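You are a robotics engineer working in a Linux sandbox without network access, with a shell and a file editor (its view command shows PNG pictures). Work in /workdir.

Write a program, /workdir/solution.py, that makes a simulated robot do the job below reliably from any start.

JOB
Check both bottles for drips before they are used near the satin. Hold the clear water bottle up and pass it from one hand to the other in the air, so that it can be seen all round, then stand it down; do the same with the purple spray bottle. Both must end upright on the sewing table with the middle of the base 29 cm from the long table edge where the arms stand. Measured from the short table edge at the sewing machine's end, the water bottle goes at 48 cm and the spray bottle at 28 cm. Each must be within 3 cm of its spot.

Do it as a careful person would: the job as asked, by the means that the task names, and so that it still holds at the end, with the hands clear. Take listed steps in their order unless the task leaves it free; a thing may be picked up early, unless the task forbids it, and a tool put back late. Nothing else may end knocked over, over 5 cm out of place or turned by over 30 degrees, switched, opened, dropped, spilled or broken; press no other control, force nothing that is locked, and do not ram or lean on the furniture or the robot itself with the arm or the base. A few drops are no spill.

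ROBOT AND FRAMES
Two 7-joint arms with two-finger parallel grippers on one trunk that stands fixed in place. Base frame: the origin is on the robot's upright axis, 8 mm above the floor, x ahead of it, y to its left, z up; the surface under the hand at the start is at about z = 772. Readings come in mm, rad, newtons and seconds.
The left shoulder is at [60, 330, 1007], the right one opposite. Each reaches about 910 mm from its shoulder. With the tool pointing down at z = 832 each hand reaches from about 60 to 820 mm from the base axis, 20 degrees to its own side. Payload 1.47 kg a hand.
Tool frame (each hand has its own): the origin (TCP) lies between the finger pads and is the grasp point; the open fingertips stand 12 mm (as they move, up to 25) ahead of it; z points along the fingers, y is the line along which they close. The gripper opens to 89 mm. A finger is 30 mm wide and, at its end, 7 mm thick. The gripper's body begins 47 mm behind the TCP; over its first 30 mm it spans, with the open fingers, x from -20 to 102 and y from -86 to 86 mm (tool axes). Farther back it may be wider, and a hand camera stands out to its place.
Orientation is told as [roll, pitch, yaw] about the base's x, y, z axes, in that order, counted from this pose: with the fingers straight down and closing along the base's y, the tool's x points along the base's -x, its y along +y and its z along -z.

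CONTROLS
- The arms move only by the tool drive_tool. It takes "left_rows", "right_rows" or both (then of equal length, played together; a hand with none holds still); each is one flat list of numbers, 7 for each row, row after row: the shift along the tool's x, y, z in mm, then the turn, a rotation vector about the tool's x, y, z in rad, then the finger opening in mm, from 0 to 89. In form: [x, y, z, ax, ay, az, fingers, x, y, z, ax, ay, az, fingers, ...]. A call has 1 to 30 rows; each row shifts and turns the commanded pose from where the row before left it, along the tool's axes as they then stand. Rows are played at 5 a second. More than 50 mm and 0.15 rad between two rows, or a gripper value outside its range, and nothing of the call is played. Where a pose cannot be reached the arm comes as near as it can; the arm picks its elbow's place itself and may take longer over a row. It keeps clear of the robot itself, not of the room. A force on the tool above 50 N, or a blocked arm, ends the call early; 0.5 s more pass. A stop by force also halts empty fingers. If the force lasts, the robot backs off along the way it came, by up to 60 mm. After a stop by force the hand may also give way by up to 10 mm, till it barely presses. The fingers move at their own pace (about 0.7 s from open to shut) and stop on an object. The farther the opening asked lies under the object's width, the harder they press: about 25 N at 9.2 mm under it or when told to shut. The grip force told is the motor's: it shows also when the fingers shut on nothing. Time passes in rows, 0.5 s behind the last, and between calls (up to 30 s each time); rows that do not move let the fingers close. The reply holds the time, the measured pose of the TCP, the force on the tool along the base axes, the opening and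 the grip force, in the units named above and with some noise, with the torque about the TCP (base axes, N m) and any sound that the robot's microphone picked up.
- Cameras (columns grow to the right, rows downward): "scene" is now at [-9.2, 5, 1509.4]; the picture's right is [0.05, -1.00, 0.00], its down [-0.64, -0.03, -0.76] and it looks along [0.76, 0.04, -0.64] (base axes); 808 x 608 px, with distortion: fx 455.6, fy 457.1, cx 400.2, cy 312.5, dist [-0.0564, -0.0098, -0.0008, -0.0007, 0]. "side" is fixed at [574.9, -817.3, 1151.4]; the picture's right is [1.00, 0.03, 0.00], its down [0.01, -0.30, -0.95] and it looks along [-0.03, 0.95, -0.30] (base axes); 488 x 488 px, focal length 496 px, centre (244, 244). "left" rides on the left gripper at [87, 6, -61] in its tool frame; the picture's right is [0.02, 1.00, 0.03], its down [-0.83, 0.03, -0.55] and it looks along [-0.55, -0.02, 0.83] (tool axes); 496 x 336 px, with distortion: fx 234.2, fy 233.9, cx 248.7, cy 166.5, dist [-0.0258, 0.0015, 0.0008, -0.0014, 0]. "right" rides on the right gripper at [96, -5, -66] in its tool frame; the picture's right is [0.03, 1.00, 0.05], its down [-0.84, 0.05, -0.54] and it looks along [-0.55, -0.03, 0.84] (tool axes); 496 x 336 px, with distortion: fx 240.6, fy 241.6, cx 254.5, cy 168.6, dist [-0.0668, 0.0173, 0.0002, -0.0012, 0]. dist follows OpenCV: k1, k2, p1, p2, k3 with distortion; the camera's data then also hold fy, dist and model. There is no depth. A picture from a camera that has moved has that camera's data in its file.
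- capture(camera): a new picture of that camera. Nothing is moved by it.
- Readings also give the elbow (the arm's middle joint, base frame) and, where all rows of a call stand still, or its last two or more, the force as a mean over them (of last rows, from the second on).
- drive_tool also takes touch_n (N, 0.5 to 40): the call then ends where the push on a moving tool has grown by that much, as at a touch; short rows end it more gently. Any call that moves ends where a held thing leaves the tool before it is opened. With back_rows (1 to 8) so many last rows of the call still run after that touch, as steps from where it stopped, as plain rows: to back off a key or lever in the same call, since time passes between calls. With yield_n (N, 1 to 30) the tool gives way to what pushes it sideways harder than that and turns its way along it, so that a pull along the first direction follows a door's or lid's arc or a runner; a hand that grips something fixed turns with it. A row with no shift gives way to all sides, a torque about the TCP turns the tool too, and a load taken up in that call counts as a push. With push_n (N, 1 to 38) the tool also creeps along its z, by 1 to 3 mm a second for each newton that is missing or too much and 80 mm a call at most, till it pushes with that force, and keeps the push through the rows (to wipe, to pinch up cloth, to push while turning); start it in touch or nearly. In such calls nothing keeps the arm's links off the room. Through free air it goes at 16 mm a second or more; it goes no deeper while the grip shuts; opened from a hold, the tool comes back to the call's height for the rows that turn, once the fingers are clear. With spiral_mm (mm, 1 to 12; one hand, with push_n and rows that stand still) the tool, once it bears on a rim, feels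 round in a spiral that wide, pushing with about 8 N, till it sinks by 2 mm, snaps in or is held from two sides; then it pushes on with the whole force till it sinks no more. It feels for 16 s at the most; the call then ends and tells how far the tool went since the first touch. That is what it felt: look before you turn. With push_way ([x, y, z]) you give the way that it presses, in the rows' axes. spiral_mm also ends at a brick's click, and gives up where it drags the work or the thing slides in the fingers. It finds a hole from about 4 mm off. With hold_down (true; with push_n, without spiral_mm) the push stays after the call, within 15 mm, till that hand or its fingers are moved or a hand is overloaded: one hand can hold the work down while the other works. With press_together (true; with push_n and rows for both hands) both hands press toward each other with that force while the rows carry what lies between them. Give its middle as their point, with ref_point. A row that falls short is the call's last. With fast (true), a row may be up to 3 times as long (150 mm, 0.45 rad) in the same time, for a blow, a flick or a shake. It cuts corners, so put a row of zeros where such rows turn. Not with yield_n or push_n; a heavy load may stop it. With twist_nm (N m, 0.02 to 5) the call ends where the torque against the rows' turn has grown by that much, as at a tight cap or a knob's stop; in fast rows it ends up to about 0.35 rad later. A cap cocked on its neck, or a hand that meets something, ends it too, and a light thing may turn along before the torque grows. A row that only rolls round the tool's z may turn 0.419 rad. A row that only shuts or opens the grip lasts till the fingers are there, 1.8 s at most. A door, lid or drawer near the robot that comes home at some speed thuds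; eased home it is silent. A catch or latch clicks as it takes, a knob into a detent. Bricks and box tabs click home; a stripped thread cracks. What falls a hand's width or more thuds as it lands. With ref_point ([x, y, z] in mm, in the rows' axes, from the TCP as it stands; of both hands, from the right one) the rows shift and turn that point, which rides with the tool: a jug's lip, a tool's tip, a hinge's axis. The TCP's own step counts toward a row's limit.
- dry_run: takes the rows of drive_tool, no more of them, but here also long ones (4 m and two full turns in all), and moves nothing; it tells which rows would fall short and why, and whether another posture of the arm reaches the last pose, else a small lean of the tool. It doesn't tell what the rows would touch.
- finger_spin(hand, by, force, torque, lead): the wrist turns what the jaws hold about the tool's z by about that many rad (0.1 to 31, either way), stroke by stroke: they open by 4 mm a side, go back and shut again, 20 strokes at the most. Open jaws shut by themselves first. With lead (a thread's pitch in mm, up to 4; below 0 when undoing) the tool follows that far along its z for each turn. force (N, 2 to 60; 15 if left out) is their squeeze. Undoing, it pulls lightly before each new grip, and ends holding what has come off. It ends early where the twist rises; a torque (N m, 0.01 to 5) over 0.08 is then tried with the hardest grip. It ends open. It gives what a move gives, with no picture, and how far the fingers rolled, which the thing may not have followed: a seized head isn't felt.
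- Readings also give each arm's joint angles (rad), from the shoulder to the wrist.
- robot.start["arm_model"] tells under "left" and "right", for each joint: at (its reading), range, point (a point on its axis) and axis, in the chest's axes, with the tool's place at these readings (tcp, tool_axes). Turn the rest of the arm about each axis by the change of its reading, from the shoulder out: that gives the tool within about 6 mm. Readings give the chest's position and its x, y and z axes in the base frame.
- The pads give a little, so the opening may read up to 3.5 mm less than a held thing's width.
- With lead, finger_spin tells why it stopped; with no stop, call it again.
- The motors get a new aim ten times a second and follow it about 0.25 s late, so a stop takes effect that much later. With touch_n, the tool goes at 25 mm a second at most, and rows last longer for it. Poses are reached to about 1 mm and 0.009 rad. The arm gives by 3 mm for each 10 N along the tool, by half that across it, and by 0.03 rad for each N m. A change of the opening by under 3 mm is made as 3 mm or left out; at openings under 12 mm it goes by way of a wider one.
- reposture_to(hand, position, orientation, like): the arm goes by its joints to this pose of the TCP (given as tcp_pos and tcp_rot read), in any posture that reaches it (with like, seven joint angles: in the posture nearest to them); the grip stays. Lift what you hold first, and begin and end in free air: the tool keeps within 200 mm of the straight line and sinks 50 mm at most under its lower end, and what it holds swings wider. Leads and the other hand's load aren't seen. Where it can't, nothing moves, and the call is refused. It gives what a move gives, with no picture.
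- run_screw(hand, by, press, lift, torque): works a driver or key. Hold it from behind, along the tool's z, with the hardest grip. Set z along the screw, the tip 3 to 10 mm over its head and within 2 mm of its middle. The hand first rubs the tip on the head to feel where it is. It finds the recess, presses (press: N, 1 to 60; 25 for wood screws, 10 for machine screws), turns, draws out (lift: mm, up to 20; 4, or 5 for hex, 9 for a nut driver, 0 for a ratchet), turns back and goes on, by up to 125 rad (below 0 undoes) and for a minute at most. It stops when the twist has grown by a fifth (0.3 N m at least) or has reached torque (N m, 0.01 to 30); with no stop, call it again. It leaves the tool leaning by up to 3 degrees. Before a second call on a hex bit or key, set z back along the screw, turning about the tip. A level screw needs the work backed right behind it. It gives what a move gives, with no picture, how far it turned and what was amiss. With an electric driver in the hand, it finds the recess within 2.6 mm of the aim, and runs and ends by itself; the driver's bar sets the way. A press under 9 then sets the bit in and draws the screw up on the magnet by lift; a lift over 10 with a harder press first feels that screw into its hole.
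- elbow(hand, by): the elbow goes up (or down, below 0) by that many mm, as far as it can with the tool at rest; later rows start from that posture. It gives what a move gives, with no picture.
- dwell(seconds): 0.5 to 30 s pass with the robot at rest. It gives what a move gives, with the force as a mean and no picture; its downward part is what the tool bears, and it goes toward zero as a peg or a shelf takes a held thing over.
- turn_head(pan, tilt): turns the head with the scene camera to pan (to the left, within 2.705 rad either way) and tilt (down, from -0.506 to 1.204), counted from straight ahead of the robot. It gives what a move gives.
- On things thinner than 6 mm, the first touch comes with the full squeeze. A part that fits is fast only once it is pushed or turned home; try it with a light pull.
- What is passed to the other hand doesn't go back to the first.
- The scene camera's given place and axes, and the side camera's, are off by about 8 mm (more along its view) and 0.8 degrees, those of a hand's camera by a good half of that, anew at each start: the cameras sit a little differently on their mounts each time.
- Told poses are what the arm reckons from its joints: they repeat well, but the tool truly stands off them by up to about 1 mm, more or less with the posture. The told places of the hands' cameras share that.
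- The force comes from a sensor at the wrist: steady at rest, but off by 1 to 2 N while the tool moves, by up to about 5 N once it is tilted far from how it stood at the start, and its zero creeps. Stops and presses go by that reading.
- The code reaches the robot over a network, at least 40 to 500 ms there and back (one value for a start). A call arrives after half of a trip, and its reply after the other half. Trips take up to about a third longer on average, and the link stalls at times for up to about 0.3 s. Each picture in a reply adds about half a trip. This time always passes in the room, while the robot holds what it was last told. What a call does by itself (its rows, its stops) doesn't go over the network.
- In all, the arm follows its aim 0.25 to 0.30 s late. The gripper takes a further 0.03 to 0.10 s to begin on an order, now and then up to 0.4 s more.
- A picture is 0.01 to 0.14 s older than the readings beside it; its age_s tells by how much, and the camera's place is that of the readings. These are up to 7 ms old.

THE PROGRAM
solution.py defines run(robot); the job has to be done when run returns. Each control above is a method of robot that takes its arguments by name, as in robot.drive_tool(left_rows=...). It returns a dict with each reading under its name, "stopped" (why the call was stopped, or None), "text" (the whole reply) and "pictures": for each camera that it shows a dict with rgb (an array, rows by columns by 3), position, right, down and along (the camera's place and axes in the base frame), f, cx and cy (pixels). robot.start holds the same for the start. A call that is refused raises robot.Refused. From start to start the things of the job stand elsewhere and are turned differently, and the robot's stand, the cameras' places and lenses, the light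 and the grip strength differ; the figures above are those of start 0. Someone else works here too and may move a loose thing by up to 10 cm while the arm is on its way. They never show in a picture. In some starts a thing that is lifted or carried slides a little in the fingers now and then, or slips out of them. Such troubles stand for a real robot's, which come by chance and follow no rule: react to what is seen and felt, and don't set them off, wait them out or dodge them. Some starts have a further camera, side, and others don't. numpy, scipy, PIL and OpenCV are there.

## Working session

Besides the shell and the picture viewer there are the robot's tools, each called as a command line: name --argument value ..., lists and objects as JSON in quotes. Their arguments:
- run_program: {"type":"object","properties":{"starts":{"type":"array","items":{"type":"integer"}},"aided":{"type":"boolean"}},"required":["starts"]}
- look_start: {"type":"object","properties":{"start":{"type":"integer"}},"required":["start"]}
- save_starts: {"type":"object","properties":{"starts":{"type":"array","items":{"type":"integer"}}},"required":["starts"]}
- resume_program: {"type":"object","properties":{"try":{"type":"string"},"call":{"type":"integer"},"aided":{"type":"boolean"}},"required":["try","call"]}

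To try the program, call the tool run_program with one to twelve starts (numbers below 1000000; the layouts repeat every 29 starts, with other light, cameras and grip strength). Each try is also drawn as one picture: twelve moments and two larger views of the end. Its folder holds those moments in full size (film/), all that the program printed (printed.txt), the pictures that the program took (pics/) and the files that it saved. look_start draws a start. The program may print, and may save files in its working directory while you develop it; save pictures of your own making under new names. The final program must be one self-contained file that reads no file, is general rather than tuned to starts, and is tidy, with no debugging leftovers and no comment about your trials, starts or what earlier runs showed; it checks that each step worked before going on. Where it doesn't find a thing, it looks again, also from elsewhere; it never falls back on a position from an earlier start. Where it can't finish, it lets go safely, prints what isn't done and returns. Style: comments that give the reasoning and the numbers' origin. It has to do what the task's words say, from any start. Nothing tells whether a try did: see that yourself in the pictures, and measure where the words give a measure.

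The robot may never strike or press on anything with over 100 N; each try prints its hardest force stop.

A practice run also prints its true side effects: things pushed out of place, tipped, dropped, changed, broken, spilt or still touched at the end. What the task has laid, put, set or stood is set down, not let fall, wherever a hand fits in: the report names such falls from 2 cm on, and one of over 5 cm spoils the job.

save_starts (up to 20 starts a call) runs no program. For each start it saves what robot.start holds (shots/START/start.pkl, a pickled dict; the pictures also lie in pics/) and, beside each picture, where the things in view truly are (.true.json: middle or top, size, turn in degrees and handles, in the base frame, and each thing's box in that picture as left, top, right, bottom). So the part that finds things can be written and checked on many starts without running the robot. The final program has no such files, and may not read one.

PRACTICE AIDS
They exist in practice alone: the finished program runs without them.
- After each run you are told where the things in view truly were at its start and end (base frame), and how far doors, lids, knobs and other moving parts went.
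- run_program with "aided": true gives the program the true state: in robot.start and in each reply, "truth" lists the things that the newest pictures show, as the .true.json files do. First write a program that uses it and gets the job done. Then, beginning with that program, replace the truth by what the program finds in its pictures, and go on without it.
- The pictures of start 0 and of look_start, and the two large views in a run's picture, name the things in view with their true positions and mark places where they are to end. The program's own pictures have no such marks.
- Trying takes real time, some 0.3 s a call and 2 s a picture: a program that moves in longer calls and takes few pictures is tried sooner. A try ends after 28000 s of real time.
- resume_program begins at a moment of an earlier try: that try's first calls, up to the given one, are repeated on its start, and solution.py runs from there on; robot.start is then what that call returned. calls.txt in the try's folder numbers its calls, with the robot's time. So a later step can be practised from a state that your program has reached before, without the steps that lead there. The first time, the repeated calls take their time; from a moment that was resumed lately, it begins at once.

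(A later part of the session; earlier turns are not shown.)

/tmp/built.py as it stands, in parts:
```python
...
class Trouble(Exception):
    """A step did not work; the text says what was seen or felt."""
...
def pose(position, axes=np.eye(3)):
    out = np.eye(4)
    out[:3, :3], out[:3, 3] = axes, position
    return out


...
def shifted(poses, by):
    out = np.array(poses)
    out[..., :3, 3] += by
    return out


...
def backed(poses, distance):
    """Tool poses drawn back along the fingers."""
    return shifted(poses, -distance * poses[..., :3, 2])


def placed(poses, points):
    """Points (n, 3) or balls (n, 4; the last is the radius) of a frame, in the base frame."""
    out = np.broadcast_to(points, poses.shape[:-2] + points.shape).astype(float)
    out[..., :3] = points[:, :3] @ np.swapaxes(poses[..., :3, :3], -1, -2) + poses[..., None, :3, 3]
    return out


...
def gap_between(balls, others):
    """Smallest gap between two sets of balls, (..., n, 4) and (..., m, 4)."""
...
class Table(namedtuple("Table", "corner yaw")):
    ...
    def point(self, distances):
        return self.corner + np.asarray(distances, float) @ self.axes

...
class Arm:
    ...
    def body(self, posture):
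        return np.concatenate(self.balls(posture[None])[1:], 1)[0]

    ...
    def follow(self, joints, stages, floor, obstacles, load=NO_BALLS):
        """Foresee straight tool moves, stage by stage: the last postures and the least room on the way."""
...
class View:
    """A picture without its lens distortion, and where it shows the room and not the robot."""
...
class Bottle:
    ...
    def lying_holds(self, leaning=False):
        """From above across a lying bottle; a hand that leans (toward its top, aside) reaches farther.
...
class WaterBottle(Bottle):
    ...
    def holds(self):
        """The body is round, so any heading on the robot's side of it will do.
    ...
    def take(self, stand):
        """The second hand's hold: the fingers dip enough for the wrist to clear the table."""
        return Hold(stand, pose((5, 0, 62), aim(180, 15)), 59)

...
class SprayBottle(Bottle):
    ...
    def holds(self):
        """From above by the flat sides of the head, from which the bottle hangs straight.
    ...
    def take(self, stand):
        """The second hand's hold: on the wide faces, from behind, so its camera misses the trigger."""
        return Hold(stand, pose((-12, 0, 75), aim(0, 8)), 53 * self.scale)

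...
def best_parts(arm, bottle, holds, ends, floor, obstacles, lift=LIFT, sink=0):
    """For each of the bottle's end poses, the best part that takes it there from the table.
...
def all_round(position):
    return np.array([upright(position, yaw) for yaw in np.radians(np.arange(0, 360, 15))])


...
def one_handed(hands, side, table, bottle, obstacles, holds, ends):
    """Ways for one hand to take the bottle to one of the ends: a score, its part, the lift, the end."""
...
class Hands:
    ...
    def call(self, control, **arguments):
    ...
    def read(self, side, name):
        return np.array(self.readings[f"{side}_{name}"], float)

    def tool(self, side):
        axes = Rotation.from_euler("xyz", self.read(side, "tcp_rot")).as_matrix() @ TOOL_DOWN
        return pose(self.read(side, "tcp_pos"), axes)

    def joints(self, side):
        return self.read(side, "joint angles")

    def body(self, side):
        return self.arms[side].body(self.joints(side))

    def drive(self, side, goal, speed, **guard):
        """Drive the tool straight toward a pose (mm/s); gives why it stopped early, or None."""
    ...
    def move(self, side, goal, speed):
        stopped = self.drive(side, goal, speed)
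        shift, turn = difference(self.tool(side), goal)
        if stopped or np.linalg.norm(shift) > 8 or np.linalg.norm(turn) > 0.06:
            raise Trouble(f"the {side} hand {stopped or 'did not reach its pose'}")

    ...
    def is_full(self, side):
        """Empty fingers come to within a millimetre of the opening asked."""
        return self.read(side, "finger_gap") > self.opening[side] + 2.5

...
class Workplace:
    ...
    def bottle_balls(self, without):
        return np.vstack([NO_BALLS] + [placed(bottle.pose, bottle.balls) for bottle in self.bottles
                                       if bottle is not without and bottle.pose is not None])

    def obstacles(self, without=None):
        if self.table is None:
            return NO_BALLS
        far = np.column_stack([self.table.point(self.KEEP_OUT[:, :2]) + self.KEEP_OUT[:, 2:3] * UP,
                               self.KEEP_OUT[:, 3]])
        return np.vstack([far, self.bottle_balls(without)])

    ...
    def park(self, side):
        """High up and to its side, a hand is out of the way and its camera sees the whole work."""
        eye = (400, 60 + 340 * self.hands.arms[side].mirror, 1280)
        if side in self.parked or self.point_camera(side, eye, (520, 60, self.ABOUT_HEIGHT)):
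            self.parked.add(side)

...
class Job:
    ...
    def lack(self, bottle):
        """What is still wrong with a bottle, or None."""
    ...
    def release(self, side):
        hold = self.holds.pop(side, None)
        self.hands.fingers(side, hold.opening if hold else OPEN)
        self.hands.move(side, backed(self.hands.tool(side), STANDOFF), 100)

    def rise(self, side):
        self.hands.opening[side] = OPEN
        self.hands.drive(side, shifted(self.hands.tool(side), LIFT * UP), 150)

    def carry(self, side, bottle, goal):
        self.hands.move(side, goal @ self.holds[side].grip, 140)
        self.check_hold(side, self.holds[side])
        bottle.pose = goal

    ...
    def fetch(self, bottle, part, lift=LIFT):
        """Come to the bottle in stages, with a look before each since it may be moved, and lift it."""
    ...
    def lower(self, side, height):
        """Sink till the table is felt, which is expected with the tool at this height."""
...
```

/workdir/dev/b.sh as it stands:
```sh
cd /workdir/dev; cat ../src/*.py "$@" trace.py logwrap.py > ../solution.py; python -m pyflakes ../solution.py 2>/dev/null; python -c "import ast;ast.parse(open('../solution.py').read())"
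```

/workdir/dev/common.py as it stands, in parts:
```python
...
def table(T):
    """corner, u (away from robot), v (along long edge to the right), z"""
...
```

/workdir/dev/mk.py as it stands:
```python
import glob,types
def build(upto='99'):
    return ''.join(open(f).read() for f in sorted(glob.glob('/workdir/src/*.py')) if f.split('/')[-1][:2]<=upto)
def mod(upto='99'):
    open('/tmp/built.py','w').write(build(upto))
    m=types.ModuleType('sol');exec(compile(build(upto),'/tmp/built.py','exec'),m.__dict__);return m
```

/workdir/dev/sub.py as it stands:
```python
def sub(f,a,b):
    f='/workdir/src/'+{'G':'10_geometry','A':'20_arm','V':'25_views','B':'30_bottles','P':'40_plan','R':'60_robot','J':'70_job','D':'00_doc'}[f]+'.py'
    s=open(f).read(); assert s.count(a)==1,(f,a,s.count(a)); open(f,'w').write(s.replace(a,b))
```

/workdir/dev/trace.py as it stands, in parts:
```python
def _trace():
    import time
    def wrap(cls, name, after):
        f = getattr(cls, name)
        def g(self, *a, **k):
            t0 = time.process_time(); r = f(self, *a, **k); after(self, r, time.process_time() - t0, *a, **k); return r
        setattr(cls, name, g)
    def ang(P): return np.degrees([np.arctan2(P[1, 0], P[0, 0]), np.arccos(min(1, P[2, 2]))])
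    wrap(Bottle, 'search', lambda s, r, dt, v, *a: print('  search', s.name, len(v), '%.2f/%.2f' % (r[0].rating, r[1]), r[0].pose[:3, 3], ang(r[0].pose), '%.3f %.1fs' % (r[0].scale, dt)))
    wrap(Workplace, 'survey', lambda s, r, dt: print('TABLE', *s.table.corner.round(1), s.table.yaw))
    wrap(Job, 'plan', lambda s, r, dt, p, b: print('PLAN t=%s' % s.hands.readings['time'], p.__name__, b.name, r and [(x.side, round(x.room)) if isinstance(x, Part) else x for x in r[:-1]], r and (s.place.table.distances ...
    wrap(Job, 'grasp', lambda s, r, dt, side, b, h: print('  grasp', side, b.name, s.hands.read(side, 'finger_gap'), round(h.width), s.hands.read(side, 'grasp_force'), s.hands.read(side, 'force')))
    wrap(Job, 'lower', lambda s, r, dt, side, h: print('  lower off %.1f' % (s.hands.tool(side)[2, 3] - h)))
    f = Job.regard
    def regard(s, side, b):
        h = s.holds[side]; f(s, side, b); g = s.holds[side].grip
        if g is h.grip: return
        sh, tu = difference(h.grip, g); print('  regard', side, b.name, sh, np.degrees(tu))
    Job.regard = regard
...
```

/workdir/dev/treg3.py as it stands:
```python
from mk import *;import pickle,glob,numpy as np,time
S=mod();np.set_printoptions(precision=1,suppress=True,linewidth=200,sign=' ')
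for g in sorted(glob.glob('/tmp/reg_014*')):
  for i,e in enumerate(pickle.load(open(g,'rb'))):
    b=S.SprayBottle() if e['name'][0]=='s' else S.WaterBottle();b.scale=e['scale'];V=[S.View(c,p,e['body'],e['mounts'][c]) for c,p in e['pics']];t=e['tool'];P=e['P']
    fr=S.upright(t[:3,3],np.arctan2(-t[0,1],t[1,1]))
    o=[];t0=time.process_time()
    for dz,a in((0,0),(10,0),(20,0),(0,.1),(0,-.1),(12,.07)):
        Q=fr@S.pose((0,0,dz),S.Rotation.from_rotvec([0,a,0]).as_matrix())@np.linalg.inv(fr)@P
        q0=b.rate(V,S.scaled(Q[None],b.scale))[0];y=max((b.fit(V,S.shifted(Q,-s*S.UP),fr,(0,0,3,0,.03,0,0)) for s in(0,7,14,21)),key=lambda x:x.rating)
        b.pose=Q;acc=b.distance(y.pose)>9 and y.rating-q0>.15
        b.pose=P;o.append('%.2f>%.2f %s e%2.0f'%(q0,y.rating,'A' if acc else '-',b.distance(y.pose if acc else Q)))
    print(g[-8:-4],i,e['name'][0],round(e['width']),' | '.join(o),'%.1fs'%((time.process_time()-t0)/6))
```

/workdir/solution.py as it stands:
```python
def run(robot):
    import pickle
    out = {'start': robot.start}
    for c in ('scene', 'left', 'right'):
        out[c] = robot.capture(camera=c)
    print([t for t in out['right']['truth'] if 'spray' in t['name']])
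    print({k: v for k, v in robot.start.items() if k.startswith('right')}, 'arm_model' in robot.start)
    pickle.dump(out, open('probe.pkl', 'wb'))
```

View /tmp/s.png

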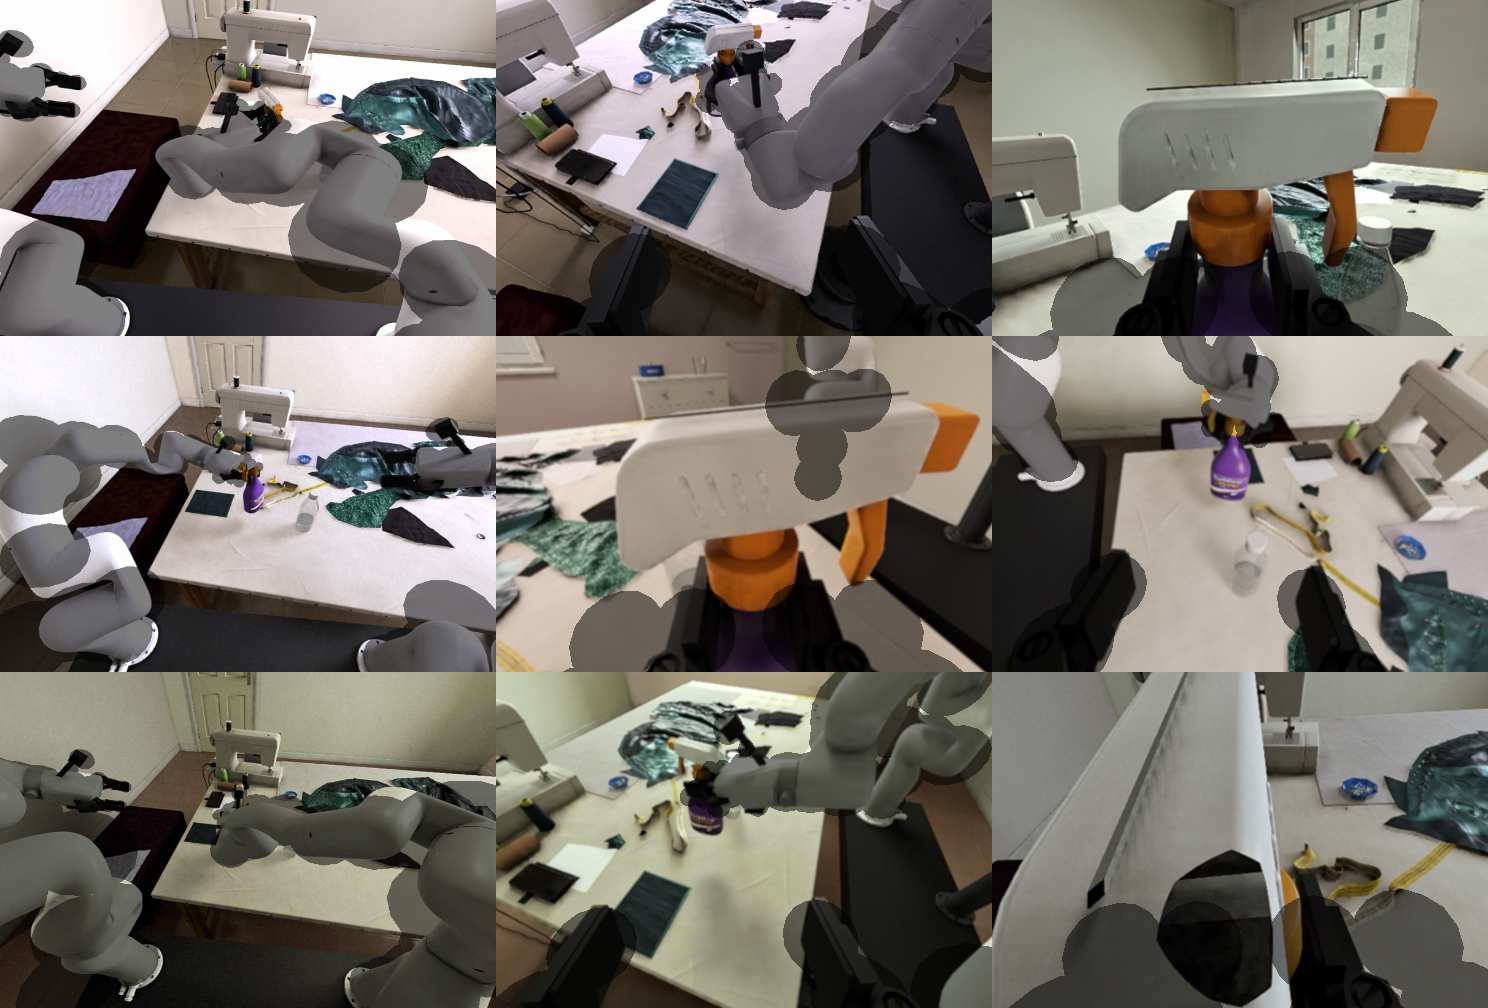

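```bash
cd /workdir; cp -r src dev/src_015; cd dev; cat tplan.py; python - <<'E'
from sub import sub
# finger mask
sub('R','''        return self.arms[side].body(self.joints(side))
''','''        """Balls round the arm, with the fingers both open and as they are."""
        fingers = FINGER_BALLS.copy()
        fingers[:, 1] -= np.sign(fingers[:, 1]) * (OPEN - self.read(side, "finger_gap")) / 2
        return np.vstack([self.arms[side].body(self.joints(side)), placed(self.tool(side), fingers)])
''')
# looks
sub('J','''        room = np.minimum(arm.room(postures, self.floor, self.obstacles()), AMPLE)
''','''        obstacles = np.vstack([self.obstacles(), self.hands.body(OTHER[side])])
        room = np.minimum(arm.room(postures, self.floor, obstacles), AMPLE)
''')
sub('J','''        for side in SIDES:
            eye = (np.clip(''','''        leftward = target[1] > np.mean([self.hands.tool(side)[1, 3] for side in SIDES])
        for side in SIDES if leftward else SIDES[::-1]:  # the leading hand makes room for the other
            eye = (np.clip(''')
sub('A','''        if best[1] < min(0, ends.min() - 5):
''','''        if best[1] < min(0, ends[0] - 5):  # a cramped start can't be helped
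''')
E
```

```text
from mk import *;from common import *;import time,sys,types
S=mod();np.set_printoptions(precision=0,suppress=True,linewidth=200)
mode=sys.argv[1];rng=np.random.default_rng(1)
for s in map(int,sys.argv[2:]):
    d,T=load(s);C,u,v,z=table(T);tb=S.Table(np.r_[C,z],np.arctan2(u[1],u[0]))
    d['left_joint angles']=[0.5,-0.75,-0.95,2.2,0.6,1.4,-1.6];d['right_joint angles']=[0.45,-0.8,-0.6,2.4,0.8,1.15,-1.55]
    J=S.Job(types.SimpleNamespace(start=d));W=J.place;W.table=tb;w,p=W.bottles
    w.pose=S.upright([*T['water bottle']['centre'][:2],z],0)
    t=T['small spray bottle'];p.scale=t['size'][2]/230;p.pose=S.upright([*t['centre'][:2],z],np.radians(t['yaw']+180))@S.pose([-8.5,0,0])
    hd=lambda T:int(np.degrees(np.arctan2(T[1,2]+T[1,0],T[0,2]+T[0,0])))
    o=[]
    for b in(w,p):
        t0=time.time()
        if mode=='moved':
            while 1:
                a=rng.uniform(0,6.28);P=S.shifted(b.pose,[100*np.cos(a),100*np.sin(a),0])@S.upright(0,rng.uniform(-3,3)*(b is p))
                if tb.distances(P[:3,3]).min()>30: break
            b.pose=P
        if mode=='lying':
            while 1:
                a=rng.uniform(0,6.28);uv=rng.uniform((40,40),(600 if b is w else 450,650));b.pose=S.pose(tb.point(uv)+28*S.UP,S.lying(a,rng.choice([-1,1])))@S.pose(-100*S.UP)
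                if S.gap_between(S.placed(b.pose,b.balls),W.obstacles(b))>0: break
            o.append(f'{b.name[:5]} {uv} {np.degrees(a):.0f}')
            for k in range(3):
                x=J.plan(S.plan_stand,b) or J.plan(S.plan_nearer,b)
                o.append(x and (x[0].side[0],round(x[0].room),x[1],'up' if x[2][2,2]>.9 else 'lie'))
                if not x or x[2][2,2]>.9: break
                b.pose=x[2];b.hand=x[0].side
            o.append(f'{time.time()-t0:.1f}s |');b.pose=S.upright(tb.point(b.spot),0);continue
        P=J.plan(S.plan_pass,b)
        if not P: o.append(f'NONE {tb.distances(b.pose[:3,3])} move {J.plan(S.plan_stand,b) is not None}|');b.pose=S.upright(tb.point(b.spot),0);continue
        g,t,air=P
        o.append(f'{g.side[0]} {g.room:.0f} {t.room:.0f} v{tb.distances(air[:3,3])[1]:.0f} h{air[2,3]-z:.0f} g {hd(g.hold.stand@g.hold.grip)} {hd(air@g.hold.grip)} t {hd(air@t.hold.grip)} {hd(t.hold.stand@t.hold.grip)} {time.time()-t0:.0f}s |')
        b.pose=t.hold.stand
    print(s,*o)
```

```bash
cd /workdir/dev; cat tlook.py
```

```text
from mk import *;from common import *;import time,sys,types
S=mod();np.set_printoptions(precision=1,suppress=True,linewidth=200)
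for s in map(int,sys.argv[1:]):
    d,T=load(s);C,u,v,z=table(T);tb=S.Table(np.r_[C,z],np.arctan2(u[1],u[0]))
    J=S.Job(types.SimpleNamespace(start=d));W=J.place;H=J.hands;n=[0];out=[]
    def rp(side,q): H.readings[side+'_joint angles']=q;n[0]+=1
    H.reposture=rp;W.views=lambda *a:[]
    sw=H.swing
    def swing(side,q,f,o):
        n[0]=0;sw(side,q,f,o);out.append('%s%d:%.0f(%.1f)'%(side[0],n[0],H.arms[side].room(q[None],f,o)[0],q[1]))
    H.swing=swing
    for side in S.SIDES:
        t=H.tool(side);rp(side,H.arms[side].reach(H.joints(side)[None],S.shifted(t,(W.floor+150-t[2,3])*S.UP)[None],8)[0][0])
    for side in S.SIDES: W.park(side)
    W.views_down(tb.point([(80,90),(80,510)]));W.views_across(tb.point((540,300)))
    for side in S.SIDES: W.park(side)
    print(s,*out,H.joints('right'))
```

```bash
cd /workdir/dev; python - <<'E'
from sub import sub
sub('A','''        if best[1] < min(0, ends[0] - 5):  # a cramped start can't be helped
''','''        if best[1] < min(0, ends.min() - 5):
''')
sub('J','''        obstacles = np.vstack([self.obstacles(), self.hands.body(OTHER[side])])
        room = np.minimum(arm.room(postures, self.floor, obstacles), AMPLE)
''','''        room = np.minimum(arm.room(postures, self.floor, self.obstacles()), AMPLE)
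''')
sub('J','''        postures = np.vstack([arm.postures(goal[None], 80)[0], nearest[miss < 1]])
''','''        other_arm = self.hands.body(OTHER[side])
        postures = np.array([posture for posture in (*arm.postures(goal[None], 80)[0], *nearest[miss < 1])
                             if gap_between(arm.body(posture), other_arm) > 20])
''')
sub('J','"""A roomy posture for a tool pose, not far from the present one."""','"""A roomy posture for a tool pose, clear of the other arm and not far from the present one."""')

# tilting lift
sub('P','''# One hand's part: its hold, and the arm's postures on coming to the bottle on the table and to
# the bottle in the air, and while it holds the bottle there.
Part = namedtuple("Part", "room side hold near_table near_air holding")
NO_PART = Part(-np.inf, *[None] * 5)

''','''# One hand's part: its hold and lift, and the arm's postures on coming to the bottle on the table
# and to the bottle in the air, and while it holds the bottle there.
Part = namedtuple("Part", "room side hold lift near_table near_air holding")
NO_PART = Part(-np.inf, *[None] * 6)


class Lift(namedtuple("Lift", "height tilts", defaults=[LIFT, ()])):
    """How a bottle leaves the table.

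    Lifted level by its neck, it would sag between the pads. So a lying one is first tilted up
    through these angles, while the table bears the edge of its base.
    """

    def stages(self, start):
        edge = start[:3, 3] - 26 * UP
        turns = [Rotation.from_rotvec(tilt * np.cross(start[:3, 2], UP)).as_matrix() for tilt in self.tilts]
        poses = [start] + [pose(edge, turn) @ pose(-edge) @ start for turn in turns]
        return poses[1:] + [shifted(poses[-1], self.height * UP)]

''')
sub('P','floor, obstacles, lift=LIFT, sink=0):','floor, obstacles, lift=Lift(), sink=0):')
sub('P','The bottle rises by lift, goes straight','The bottle is lifted, goes straight')
sub('P','''        raised = shifted(hold.stand @ hold.grip, lift * UP)
        lifted, lift_room = arm.follow(start[None], [raised[None]], floor, obstacles)
''','''        rising = [stage[None] @ hold.grip for stage in lift.stages(hold.stand)]
        lifted, lift_room = arm.follow(start[None], rising, floor, obstacles)
''')
sub('P','Part(room, arm.side, hold, near_table','Part(room, arm.side, hold, lift, near_table')
sub('P','''def one_handed(hands, side, table, bottle, obstacles, holds, ends):
    """Ways for one hand to take the bottle to one of the ends: a score, its part, the lift, the end."""
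    obstacles = np.vstack([obstacles, hands.body(OTHER[side])])
    for lift in (LIFT, 3 * LIFT):  # the second goes over the other bottle's top
        parts = best_parts(hands.arms[side], bottle, holds, ends, table.height, obstacles, lift, lift)
        for part, end in zip(parts, ends):
            if part.room > 0:
                yield min(part.room, AMPLE) - lift / 20, (part, lift, end)
''','''def one_handed(hands, side, table, bottle, obstacles, holds, ends, tilts=()):
    """Ways for one hand to take the bottle to one of the ends: a score, its part and the end."""
    obstacles = np.vstack([obstacles, hands.body(OTHER[side])])
    for height in (LIFT, 3 * LIFT):  # the second goes over the other bottle's top
        parts = best_parts(hands.arms[side], bottle, holds, ends, table.height, obstacles, Lift(height, tilts), height)
        for part, end in zip(parts, ends):
            if part.room > 0:
                yield min(part.room, AMPLE) - height / 20, (part, end)
''')
sub('P','''    ways = list(one_handed(hands, side, table, bottle, obstacles, bottle.holds(), stands))
    if not bottle.stands and all(score < 10 for score, _ in ways):
        leaning = one_handed(hands, side, table, bottle, obstacles, bottle.lying_holds(leaning=True), stands)
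        ways += [(score - 25, way) for score, way in leaning]
    return ways
''','''    if bottle.stands:
        return one_handed(hands, side, table, bottle, obstacles, bottle.holds(), stands)
    ways = []
    for cost, leaning, tilts in ((0, False, (0.4, 0.8)), (15, True, (0.4, 0.8)), (35, True, ())):
        if all(score < 25 - cost for score, _ in ways):
            found = one_handed(hands, side, table, bottle, obstacles, bottle.lying_holds(leaning), stands, tilts)
            ways += [(score - cost, way) for score, way in found]
    return ways
''')
sub('P','"""Ways to stand the bottle on its spot; the hand leans over a lying one only if it has to."""','''"""Ways to stand the bottle on its spot.

    Only if it has to does the hand lean over a lying one, or lift it without tilting it first.
    """''')
sub('J','def fetch(self, bottle, part, lift=LIFT):','def fetch(self, bottle, part):')
sub('J','''        bottle.hand, bottle.set_down = part.side, False
        self.carry(part.side, bottle, shifted(stand, lift * UP))
''','''        bottle.hand, bottle.set_down = part.side, False
        for stage in part.lift.stages(stand):
            self.carry(part.side, bottle, stage)
''')
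sub('J','''    def set_down(self, side, bottle, stand, lift=LIFT):
        self.carry(side, bottle, shifted(stand, lift * UP))
''','''    def set_down(self, bottle, part, stand):
        side = part.side
        self.carry(side, bottle, shifted(stand, part.lift.height * UP))
''')
sub('J','self.set_down(take.side, bottle, take.hold.stand)','self.set_down(bottle, take, take.hold.stand)')
sub('J','''        part, lift, end = plan
        self.fetch(bottle, part, lift)
        self.set_down(part.side, bottle, end, lift)
''','''        part, end = plan
        self.fetch(bottle, part)
        self.set_down(bottle, part, end)
''')
# regard: starts with turns too
sub('J','''        seen = max((bottle.fit(views, shifted(bottle.pose, -slide * UP), pads, (0, 0, 3, 0, 0.03, 0, 0))
                    for slide in (0, 7, 14, 21)), key=lambda sighting: sighting.rating)
''','''        guesses = [pads @ pose(-slide * UP, Rotation.from_rotvec((0, turn, 0)).as_matrix()) @ np.linalg.inv(pads)
                   for slide in (0, 7, 14, 21) for turn in (0, -0.25, 0.25)] @ bottle.pose
        seen = max((bottle.fit(views, guess, pads, (0, 0, 3, 0, 0.03, 0, 0)) for guess in guesses),
                   key=lambda sighting: sighting.rating)
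''')
# leave
sub('J','''    def rise(self, side):
        self.hands.opening[side] = OPEN
        self.hands.drive(side, shifted(self.hands.tool(side), LIFT * UP), 150)

''','')
sub('J','''    def set_down(self, bottle, part, stand):''','''    def leave(self, side, bottle):
        """Let go and rise. A bottle that has tipped onto the fingers and comes along is put down again."""
        down, hold = self.hands.tool(side), self.holds.get(side)
        for _ in range(3):
            self.hands.fingers(side, hold.opening if hold else OPEN)
            empty = self.hands.read(side, "force")[2]
            self.hands.drive(side, backed(self.hands.tool(side), STANDOFF), 100)
            self.hands.drive(side, shifted(self.hands.tool(side), LIFT * UP), 150)
            if self.hands.read(side, "force")[2] > empty - 3:  # half the spray bottle's weight
                break
            self.hands.fingers(side, bottle.SHUT)
            if not self.hands.is_full(side):
                break
            self.hands.move(side, shifted(down, LIFT * UP), 100)
            self.lower(side, down[2, 3])
        self.holds.pop(side, None)
        self.hands.fingers(side, OPEN)

    def set_down(self, bottle, part, stand):''')
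sub('J','''        self.release(side)
        self.rise(side)

    def pass_on''','''        self.leave(side, bottle)

    def pass_on''')
sub('J','''                self.release(side)
            self.rise(side)
''','''                self.leave(side, bottle)
            self.hands.fingers(side, OPEN)
''')
sub('J','''    def release(self, side):
        hold = self.holds.pop(side, None)
        self.hands.fingers(side, hold.opening if hold else OPEN)
        self.hands.move(side, backed(self.hands.tool(side), STANDOFF), 100)
''','''    def release(self, side):
        self.holds.pop(side, None)
        self.hands.fingers(side, OPEN)
''')
sub('J','''        self.holds.pop(side, None)
        self.hands.fingers(side, OPEN)

    def set_down''','''        self.release(side)

    def set_down''')
sub('J','''            self.hands.fingers(side, OPEN)
            self.place.park(side)
''','''            self.release(side)
            self.place.park(side)
''')
sub('J','''        self.release(give.side)
''','''        self.release(give.side)
        self.hands.move(give.side, backed(self.hands.tool(give.side), STANDOFF), 100)
''')
E
sed -i "s/round(x\[0\].room),x\[1\],'up' if x\[2\]\[2,2\]/round(x[0].room),tuple(x[0].lift),'up' if x[1][2,2]/; s/x\[2\]\[2,2\]/x[1][2,2]/; s/b.pose=x\[2\]/b.pose=x[1]/" tplan.py; nproc; (for k in 0 1 2 3; do OMP_NUM_THREADS=1 python - $k <<'E' > /tmp/lp$k.txt &
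import sys
k=int(sys.argv[1]);sys.argv=['x','lying']+[str(s) for s in range(6*k,6*k+6)]
exec(open('tplan.py').read().replace('default_rng(1)','default_rng(%d)'%k))
E
done; wait); cat /tmp/lp?.txt
```

```text
2
0 water [551. 410.] 293 None 2.4s | spray [392.  60.] 1 ('l', 48, (300.0, (0.4, 0.8)), 'up') 7.1s |
1 water [138. 567.] 263 ('r', 19, (100.0, (0.4, 0.8)), 'up') 20.3s | spray [213.  57.] 108 ('l', 24, (100.0, (0.4, 0.8)), 'up') 11.7s |
2 water [416. 435.] 45 ('r', 43, (100.0, (0.4, 0.8)), 'up') 12.4s | spray [449. 638.] 138 ('r', 9, (300.0, ()), 'up') 20.0s |
3 water [404. 460.] 247 ('r', 45, (100.0, (0.4, 0.8)), 'up') 23.7s | spray [239. 583.] 112 None 6.6s |
4 water [360. 236.] 129 ('l', 45, (100.0, ()), 'up') 18.5s | spray [179. 279.] 214 ('l', 55, (100.0, (0.4, 0.8)), 'up') 25.8s |
5 water [389.  91.] 82 ('l', 40, (100.0, (0.4, 0.8)), 'up') 18.4s | spray [363. 186.] 300 ('l', 56, (100.0, (0.4, 0.8)), 'up') 12.7s |
6 water [572. 128.] 184 ('l', 34, (100.0, ()), 'up') 10.1s | spray [214. 545.] 112 None 7.7s |
7 water [348.  57.] 147 ('l', 19, (100.0, (0.4, 0.8)), 'up') 17.8s | spray [226. 122.] 109 ('l', 47, (100.0, (0.4, 0.8)), 'up') 16.3s |
8 water [187. 498.] 73 ('r', 37, (100.0, (0.4, 0.8)), 'up') 14.7s | spray [239. 638.] 101 ('r', 9, (300.0, (0.4, 0.8)), 'up') 18.9s |
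9 water [343. 209.] 261 ('l', 41, (100.0, (0.4, 0.8)), 'up') 15.4s | spray [438. 355.] 58 ('l', 4, (100.0, ()), 'up') 14.6s |
10 water [475. 414.] 224 ('r', 45, (100.0, ()), 'up') 15.1s | spray [ 56. 362.] 330 ('r', 26, (100.0, (0.4, 0.8)), 'up') 18.9s |
11 water [399. 560.] 22 ('r', 27, (100.0, (0.4, 0.8)), 'up') 4.2s | spray [147. 552.] 213 ('r', 9, (100.0, ()), 'up') 20.9s |
12 water [207. 537.] 94 ('r', 45, (100.0, (0.4, 0.8)), 'up') 10.9s | spray [339. 155.] 216 ('l', 24, (100.0, (0.4, 0.8)), 'up') 25.4s |
13 water [194. 441.] 20 ('r', 25, (100.0, (0.4, 0.8)), 'up') 17.5s | spray [217. 448.] 54 None 7.1s |
14 water [395. 630.] 152 ('r', 41, (100.0, (0.4, 0.8)), 'up') 13.5s | spray [117. 251.] 141 ('l', 45, (100.0, (0.4, 0.8)), 'up') 22.0s |
15 water [539. 513.] 184 ('r', 45, (100.0, ()), 'up') 11.6s | spray [ 83. 163.] 39 ('l', 19, (100.0, (0.4, 0.8)), 'up') 14.6s |
16 water [516. 433.] 245 ('r', 39, (100.0, ()), 'up') 8.7s | spray [406. 414.] 158 None 5.9s |
17 water [319. 462.] 298 ('r', 45, (100.0, ()), 'up') 30.7s | spray [129. 101.] 188 ('l', 40, (100.0, (0.4, 0.8)), 'up') 12.8s |
18 water [173. 529.] 31 ('r', 18, (100.0, (0.4, 0.8)), 'up') 21.7s | spray [218. 332.] 34 ('r', 25, (100.0, (0.4, 0.8)), 'up') 30.5s |
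19 water [451. 109.] 57 ('l', 19, (100.0, ()), 'lie') ('l', 26, (100.0, ()), 'up') 52.1s | spray [217. 398.] 186 ('r', 31, (100.0, ()), 'up') 31.3s |
20 water [576. 213.] 265 None 2.1s | spray [160.  41.] 251 ('l', 57, (100.0, (0.4, 0.8)), 'up') 17.1s |
21 water [304. 512.] 211 ('r', 32, (100.0, ()), 'up') 25.4s | spray [330. 268.] 11 ('l', 35, (100.0, (0.4, 0.8)), 'up') 5.1s |
22 water [562. 166.] 238 ('l', 19, (100.0, ()), 'up') 2.4s | spray [162. 492.] 227 ('r', 31, (300.0, ()), 'up') 11.3s |
23 water [505. 441.] 79 ('r', 45, (100.0, ()), 'lie') ('r', 39, (100.0, (0.4, 0.8)), 'up') 8.4s | spray [376. 301.] 246 ('l', 21, (100.0, (0.4, 0.8)), 'up') 3.7s |
```

```bash
cd /workdir/dev; python - <<'E'
from sub import sub
sub('P','''def plan_nearer(''','''def plan_aside(hands, side, table, bottle, obstacles):
    """Ways to stand the bottle for a while at that end of the bare strip where it is least in the way."""
    places = table.point([(170, 150), (170, 700)])
    roomier = gap_between(np.pad(places, ((0, 0), (0, 1)))[:, None], obstacles).argmax()
    return one_handed(hands, side, table, bottle, obstacles, bottle.holds(), all_round(places[roomier]))


def plan_nearer(''')
sub('J','''        if not plan:
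            raise Trouble("no way was found to reach it")
''','''        other = next(b for b in self.place.bottles if b is not bottle)
        if not plan and other.stands and self.place.bottles_apart() < 120:  # the hand needs that much room
            bottle, plan = other, self.plan(plan_aside, other)
        if not plan:
            raise Trouble("no way was found to reach it")
''')
sub('J','''    def obstacles(self, without=None):''','''    def bottles_apart(self):
        return gap_between(*(self.bottle_balls(without=bottle) for bottle in self.bottles))

    def obstacles(self, without=None):''')
sub('J','''            bottle = next((b for b in self.place.bottles if b.pose is not None and self.lack(b) and tries[b]), None)
            if bottle is None:
                return
''','''            lacking = [b for b in self.place.bottles if b.pose is not None and self.lack(b) and tries[b]]
            if not lacking:
                return
            # Fallen ones come first, and by turns, since either may lie in the other's way.
            bottle = max((b for b in lacking if not b.stands), key=tries.get, default=lacking[0])
''')
E
cat > knock2.py <<'E'


def _knock():
    f = Job.pass_on; done = set()
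    def pass_on(s, b, give, take, air):
        if b.name in done or b.name[0] == 'w': return f(s, b, give, take, air)
        done.add(b.name)
        rng = np.random.default_rng(int(s.place.table.corner[0]) + 7)
        s.fetch(b, give); s.carry(give.side, b, air)
        T = s.hands.tool(give.side)
        T[:3, :3] = Rotation.from_rotvec(UP * rng.uniform(-.8, .8)).as_matrix() @ Rotation.from_rotvec(air[:3, 0] * rng.choice([-1, 1]) * 0.42).as_matrix() @ T[:3, :3]
        T[2, 3] += s.place.table.height + 15 - air[2, 3]
        s.hands.drive(give.side, T, 120); s.hands.fingers(give.side, OPEN)
        b.passed = True
        if rng.random() < .5: b.hand = 'left'
        raise Trouble('TEST DROP')
    Job.pass_on = pass_on
    g = Job.leave
    def leave(s, side, b):
        if side in s.holds and s.holds[side].opening < 60:
            r = s.hands.call('capture', camera=side)
            print('  TRUE tilt at release', [t.get('tilt', 0) for t in r.get('truth', []) if t['name'] == 'small spray bottle'])
        return g(s, side, b)
    Job.leave = leave
    h = Job.regard
    def regard(s, side, b):
        if s.holds[side].opening < 60:
            r = s.hands.call('capture', camera=side)
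            print('  TRUE tilt in the air', [t.get('tilt', 0) for t in r.get('truth', []) if t['name'] == 'small spray bottle'])
        return h(s, side, b)
    Job.regard = regard
_knock()
E
sed -i "s/(x.side, round(x.room)) if/(x.side, round(x.room), *x.lift, round(np.degrees(np.arcsin(-x.hold.grip[2, 2])))) if/" trace.py
python - <<'E'
s=open('treg3.py').read()
s=s.replace("V=[S.View(c,p,e['body'],","F=S.FINGER_BALLS.copy();F[:,1]-=np.sign(F[:,1])*(89-e['width']+4*(e['name'][0]=='w'))/2;V=[S.View(c,p,np.vstack([e['body'],S.placed(e['tool'],F)]),")
s=s.replace("S.shifted(Q,-s*S.UP),fr,(0,0,3,0,.03,0,0)) for s in(0,7,14,21))","fr@S.pose(-s*S.UP,S.Rotation.from_rotvec((0,u,0)).as_matrix())@np.linalg.inv(fr)@Q,fr,(0,0,3,0,.03,0,0)) for s in(0,7,14,21) for u in (0,-.25,.25))")
s=s.replace("((0,0),(10,0),(20,0),(0,.1),(0,-.1),(12,.07))","((0,0),(20,0),(0,.2))")
open('treg3.py','w').write(s)
E
python treg3.py; sh b.sh knock2.py
```

```text
1044 0 w 59 0.32>0.33 - e 0 | -0.01>0.33 A e 1 | -0.00>0.33 A e 1 0.1s
1044 1 w 59 0.33>0.41 - e 0 | 0.17>0.41 A e 4 | 0.10>0.42 A e 4 0.1s
1044 2 s 25 2.31>2.32 - e 0 | 1.93>2.32 A e 1 | 1.50>2.33 A e 2 0.7s
1044 3 s 53 2.75>2.76 - e 0 | 2.17>2.76 A e 1 | 2.13>2.76 A e 1 0.8s
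1045 0 w 59 0.30>0.35 - e 0 | 0.08>0.35 A e 2 | -0.00>0.35 A e 2 0.1s
1045 1 w 59 0.30>0.38 - e 0 | 0.16>0.31 A e 1 | 0.01>0.36 A e23 0.1s
1045 2 s 25 1.89>1.99 - e 0 | 1.53>1.97 A e 8 | 1.69>1.98 A e10 0.7s
1045 3 s 54 2.04>2.14 - e 0 | 1.67>2.15 A e10 | 1.88>2.17 A e13 0.7s
1045 4 s 26 1.80>1.81 - e 0 | 1.47>1.81 A e 3 | 1.36>1.81 A e 2 0.7s
1046 0 w 59 0.27>0.33 - e 0 | 0.11>0.33 A e 2 | -0.02>0.33 A e 2 0.1s
1046 1 w 59 0.24>0.27 - e 0 | 0.04>0.27 A e 5 | 0.05>0.28 A e 2 0.1s
1046 2 s 25 2.31>2.33 - e 0 | 1.81>2.33 A e 3 | 1.45>2.33 A e 3 0.7s
1046 3 s 54 2.42>2.47 - e 0 | 2.10>2.47 A e 3 | 2.06>2.47 A e 3 0.7s
1046 4 s 26 1.83>1.90 - e 0 | 1.48>1.90 A e 8 | 1.30>1.90 A e 8 0.7s
1047 0 w 59 0.24>0.30 - e 0 | 0.07>0.30 A e 4 | -0.01>0.30 A e 5 0.1s
1047 1 w 59 0.44>0.44 - e 0 | 0.15>0.44 A e 0 | 0.02>0.46 A e 1 0.1s
1047 2 s 24 2.19>2.36 - e 0 | 1.98>2.35 A e 4 | 1.41>2.36 A e 5 0.7s
1047 3 s 50 2.60>2.64 - e 0 | 2.02>2.64 A e 5 | 1.99>2.62 A e 7 0.7s
1048 0 w 59 0.36>0.39 - e 0 | 0.09>0.39 A e 3 | -0.04>0.40 A e 3 0.1s
1048 1 w 59 0.36>0.40 - e 0 | 0.16>0.40 A e 4 | 0.08>0.40 A e 1 0.1s
1048 2 s 23 1.97>1.98 - e 0 | 1.47>1.98 A e 7 | 1.68>1.97 A e 1 0.7s
1048 3 s 49 2.51>2.53 - e 0 | 1.90>2.54 A e 5 | 1.74>2.53 A e 3 0.7s
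1049 0 w 59 0.33>0.39 - e 0 | 0.15>0.39 A e 2 | -0.09>0.40 A e 2 0.1s
1049 1 w 59 0.40>0.50 - e 0 | 0.14>0.50 A e 3 | 0.00>0.50 A e 3 0.1s
1049 2 s 24 2.23>2.23 - e 0 | 2.02>2.23 A e 0 | 1.39>2.23 A e 0 0.7s
1049 3 s 51 1.15>1.22 - e 0 | 0.91>1.22 A e13 | 1.01>1.22 A e13 0.6s
1049 4 s 24 1.89>1.92 - e 0 | 1.65>1.92 A e 4 | 1.47>1.92 A e 4 0.7s
1050 0 w 59 0.35>0.40 - e 0 | 0.03>0.40 A e 2 | -0.01>0.40 A e 2 0.1s
1050 1 w 59 0.36>0.39 - e 0 | 0.10>0.39 A e 2 | 0.03>0.39 A e 3 0.1s
1050 2 s 25 2.21>2.29 - e 0 | 1.91>2.29 A e 3 | 1.53>2.29 A e 3 0.8s
1050 3 s 53 2.42>2.43 - e 0 | 2.10>2.43 A e 3 | 2.08>2.43 A e 2 0.8s
1051 0 w 59 0.34>0.36 - e 0 | 0.13>0.36 A e 1 | -0.04>0.36 A e 1 0.1s
1051 1 w 59 0.46>0.46 - e 0 | 0.13>0.46 A e 2 | 0.01>0.46 A e 2 0.1s
1051 2 s 24 2.17>2.20 - e 0 | 2.06>2.20 - e20 | 1.38>2.20 A e 3 0.7s
1051 3 s 51 2.37>2.55 - e 0 | 2.00>2.55 A e 4 | 1.94>2.55 A e 6 0.7s
1052 0 w 59 0.34>0.38 - e 0 | 0.10>0.39 A e 3 | -0.02>0.40 A e 3 0.1s
1052 1 w 59 0.37>0.39 - e 0 | 0.20>0.38 A e 2 | 0.05>0.39 A e 1 0.1s
1052 2 s 23 2.36>2.39 - e 0 | 1.93>2.39 A e 2 | 1.54>2.39 A e 2 0.8s
1052 3 s 50 2.59>2.62 - e 0 | 2.08>2.62 A e 2 | 1.62>2.60 A e 1 0.8s
1053 0 w 59 0.32>0.39 - e 0 | 0.11>0.39 A e 4 | -0.05>0.39 A e 3 0.1s
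1053 1 w 59 0.26>0.30 - e 0 | 0.14>0.29 A e 2 | 0.04>0.30 A e 4 0.1s
1053 2 s 31 0.32>0.51 A e34 | 0.38>0.51 - e20 | 0.24>0.51 A e34 1.0s
1053 3 s 22 1.84>1.86 - e 0 | 1.40>1.86 A e20 | 1.74>1.87 - e36 0.8s
1053 4 s 47 2.05>2.12 - e 0 | 1.62>2.12 A e 4 | 1.44>2.12 A e 4 0.9s
rt25 0 w 59 0.38>0.39 - e 0 | 0.22>0.39 A e 0 | 0.01>0.41 A e 1 0.1s
rt25 1 w 59 0.31>0.32 - e 0 | 0.20>0.32 - e20 | 0.06>0.33 A e 1 0.1s
rt25 2 s 23 1.65>1.66 - e 0 | 1.45>1.66 A e 3 | 1.46>1.66 A e 2 0.7s
rt25 3 s 48 2.30>2.40 - e 0 | 1.82>2.39 A e 3 | 1.54>2.40 A e 5 0.8s
t736 0 w 59 0.39>0.44 - e 0 | 0.17>0.44 A e 1 | 0.00>0.45 A e 1 0.1s
t736 1 w 59 0.30>0.34 - e 0 | 0.12>0.34 A e 2 | -0.00>0.36 A e 3 0.1s
t736 2 s 24 2.15>2.28 - e 0 | 1.79>2.28 A e 4 | 1.51>2.28 A e 4 0.8s
t736 3 s 52 2.39>2.68 - e 0 | 2.29>2.68 A e 7 | 1.61>2.68 A e 7 0.8s
```

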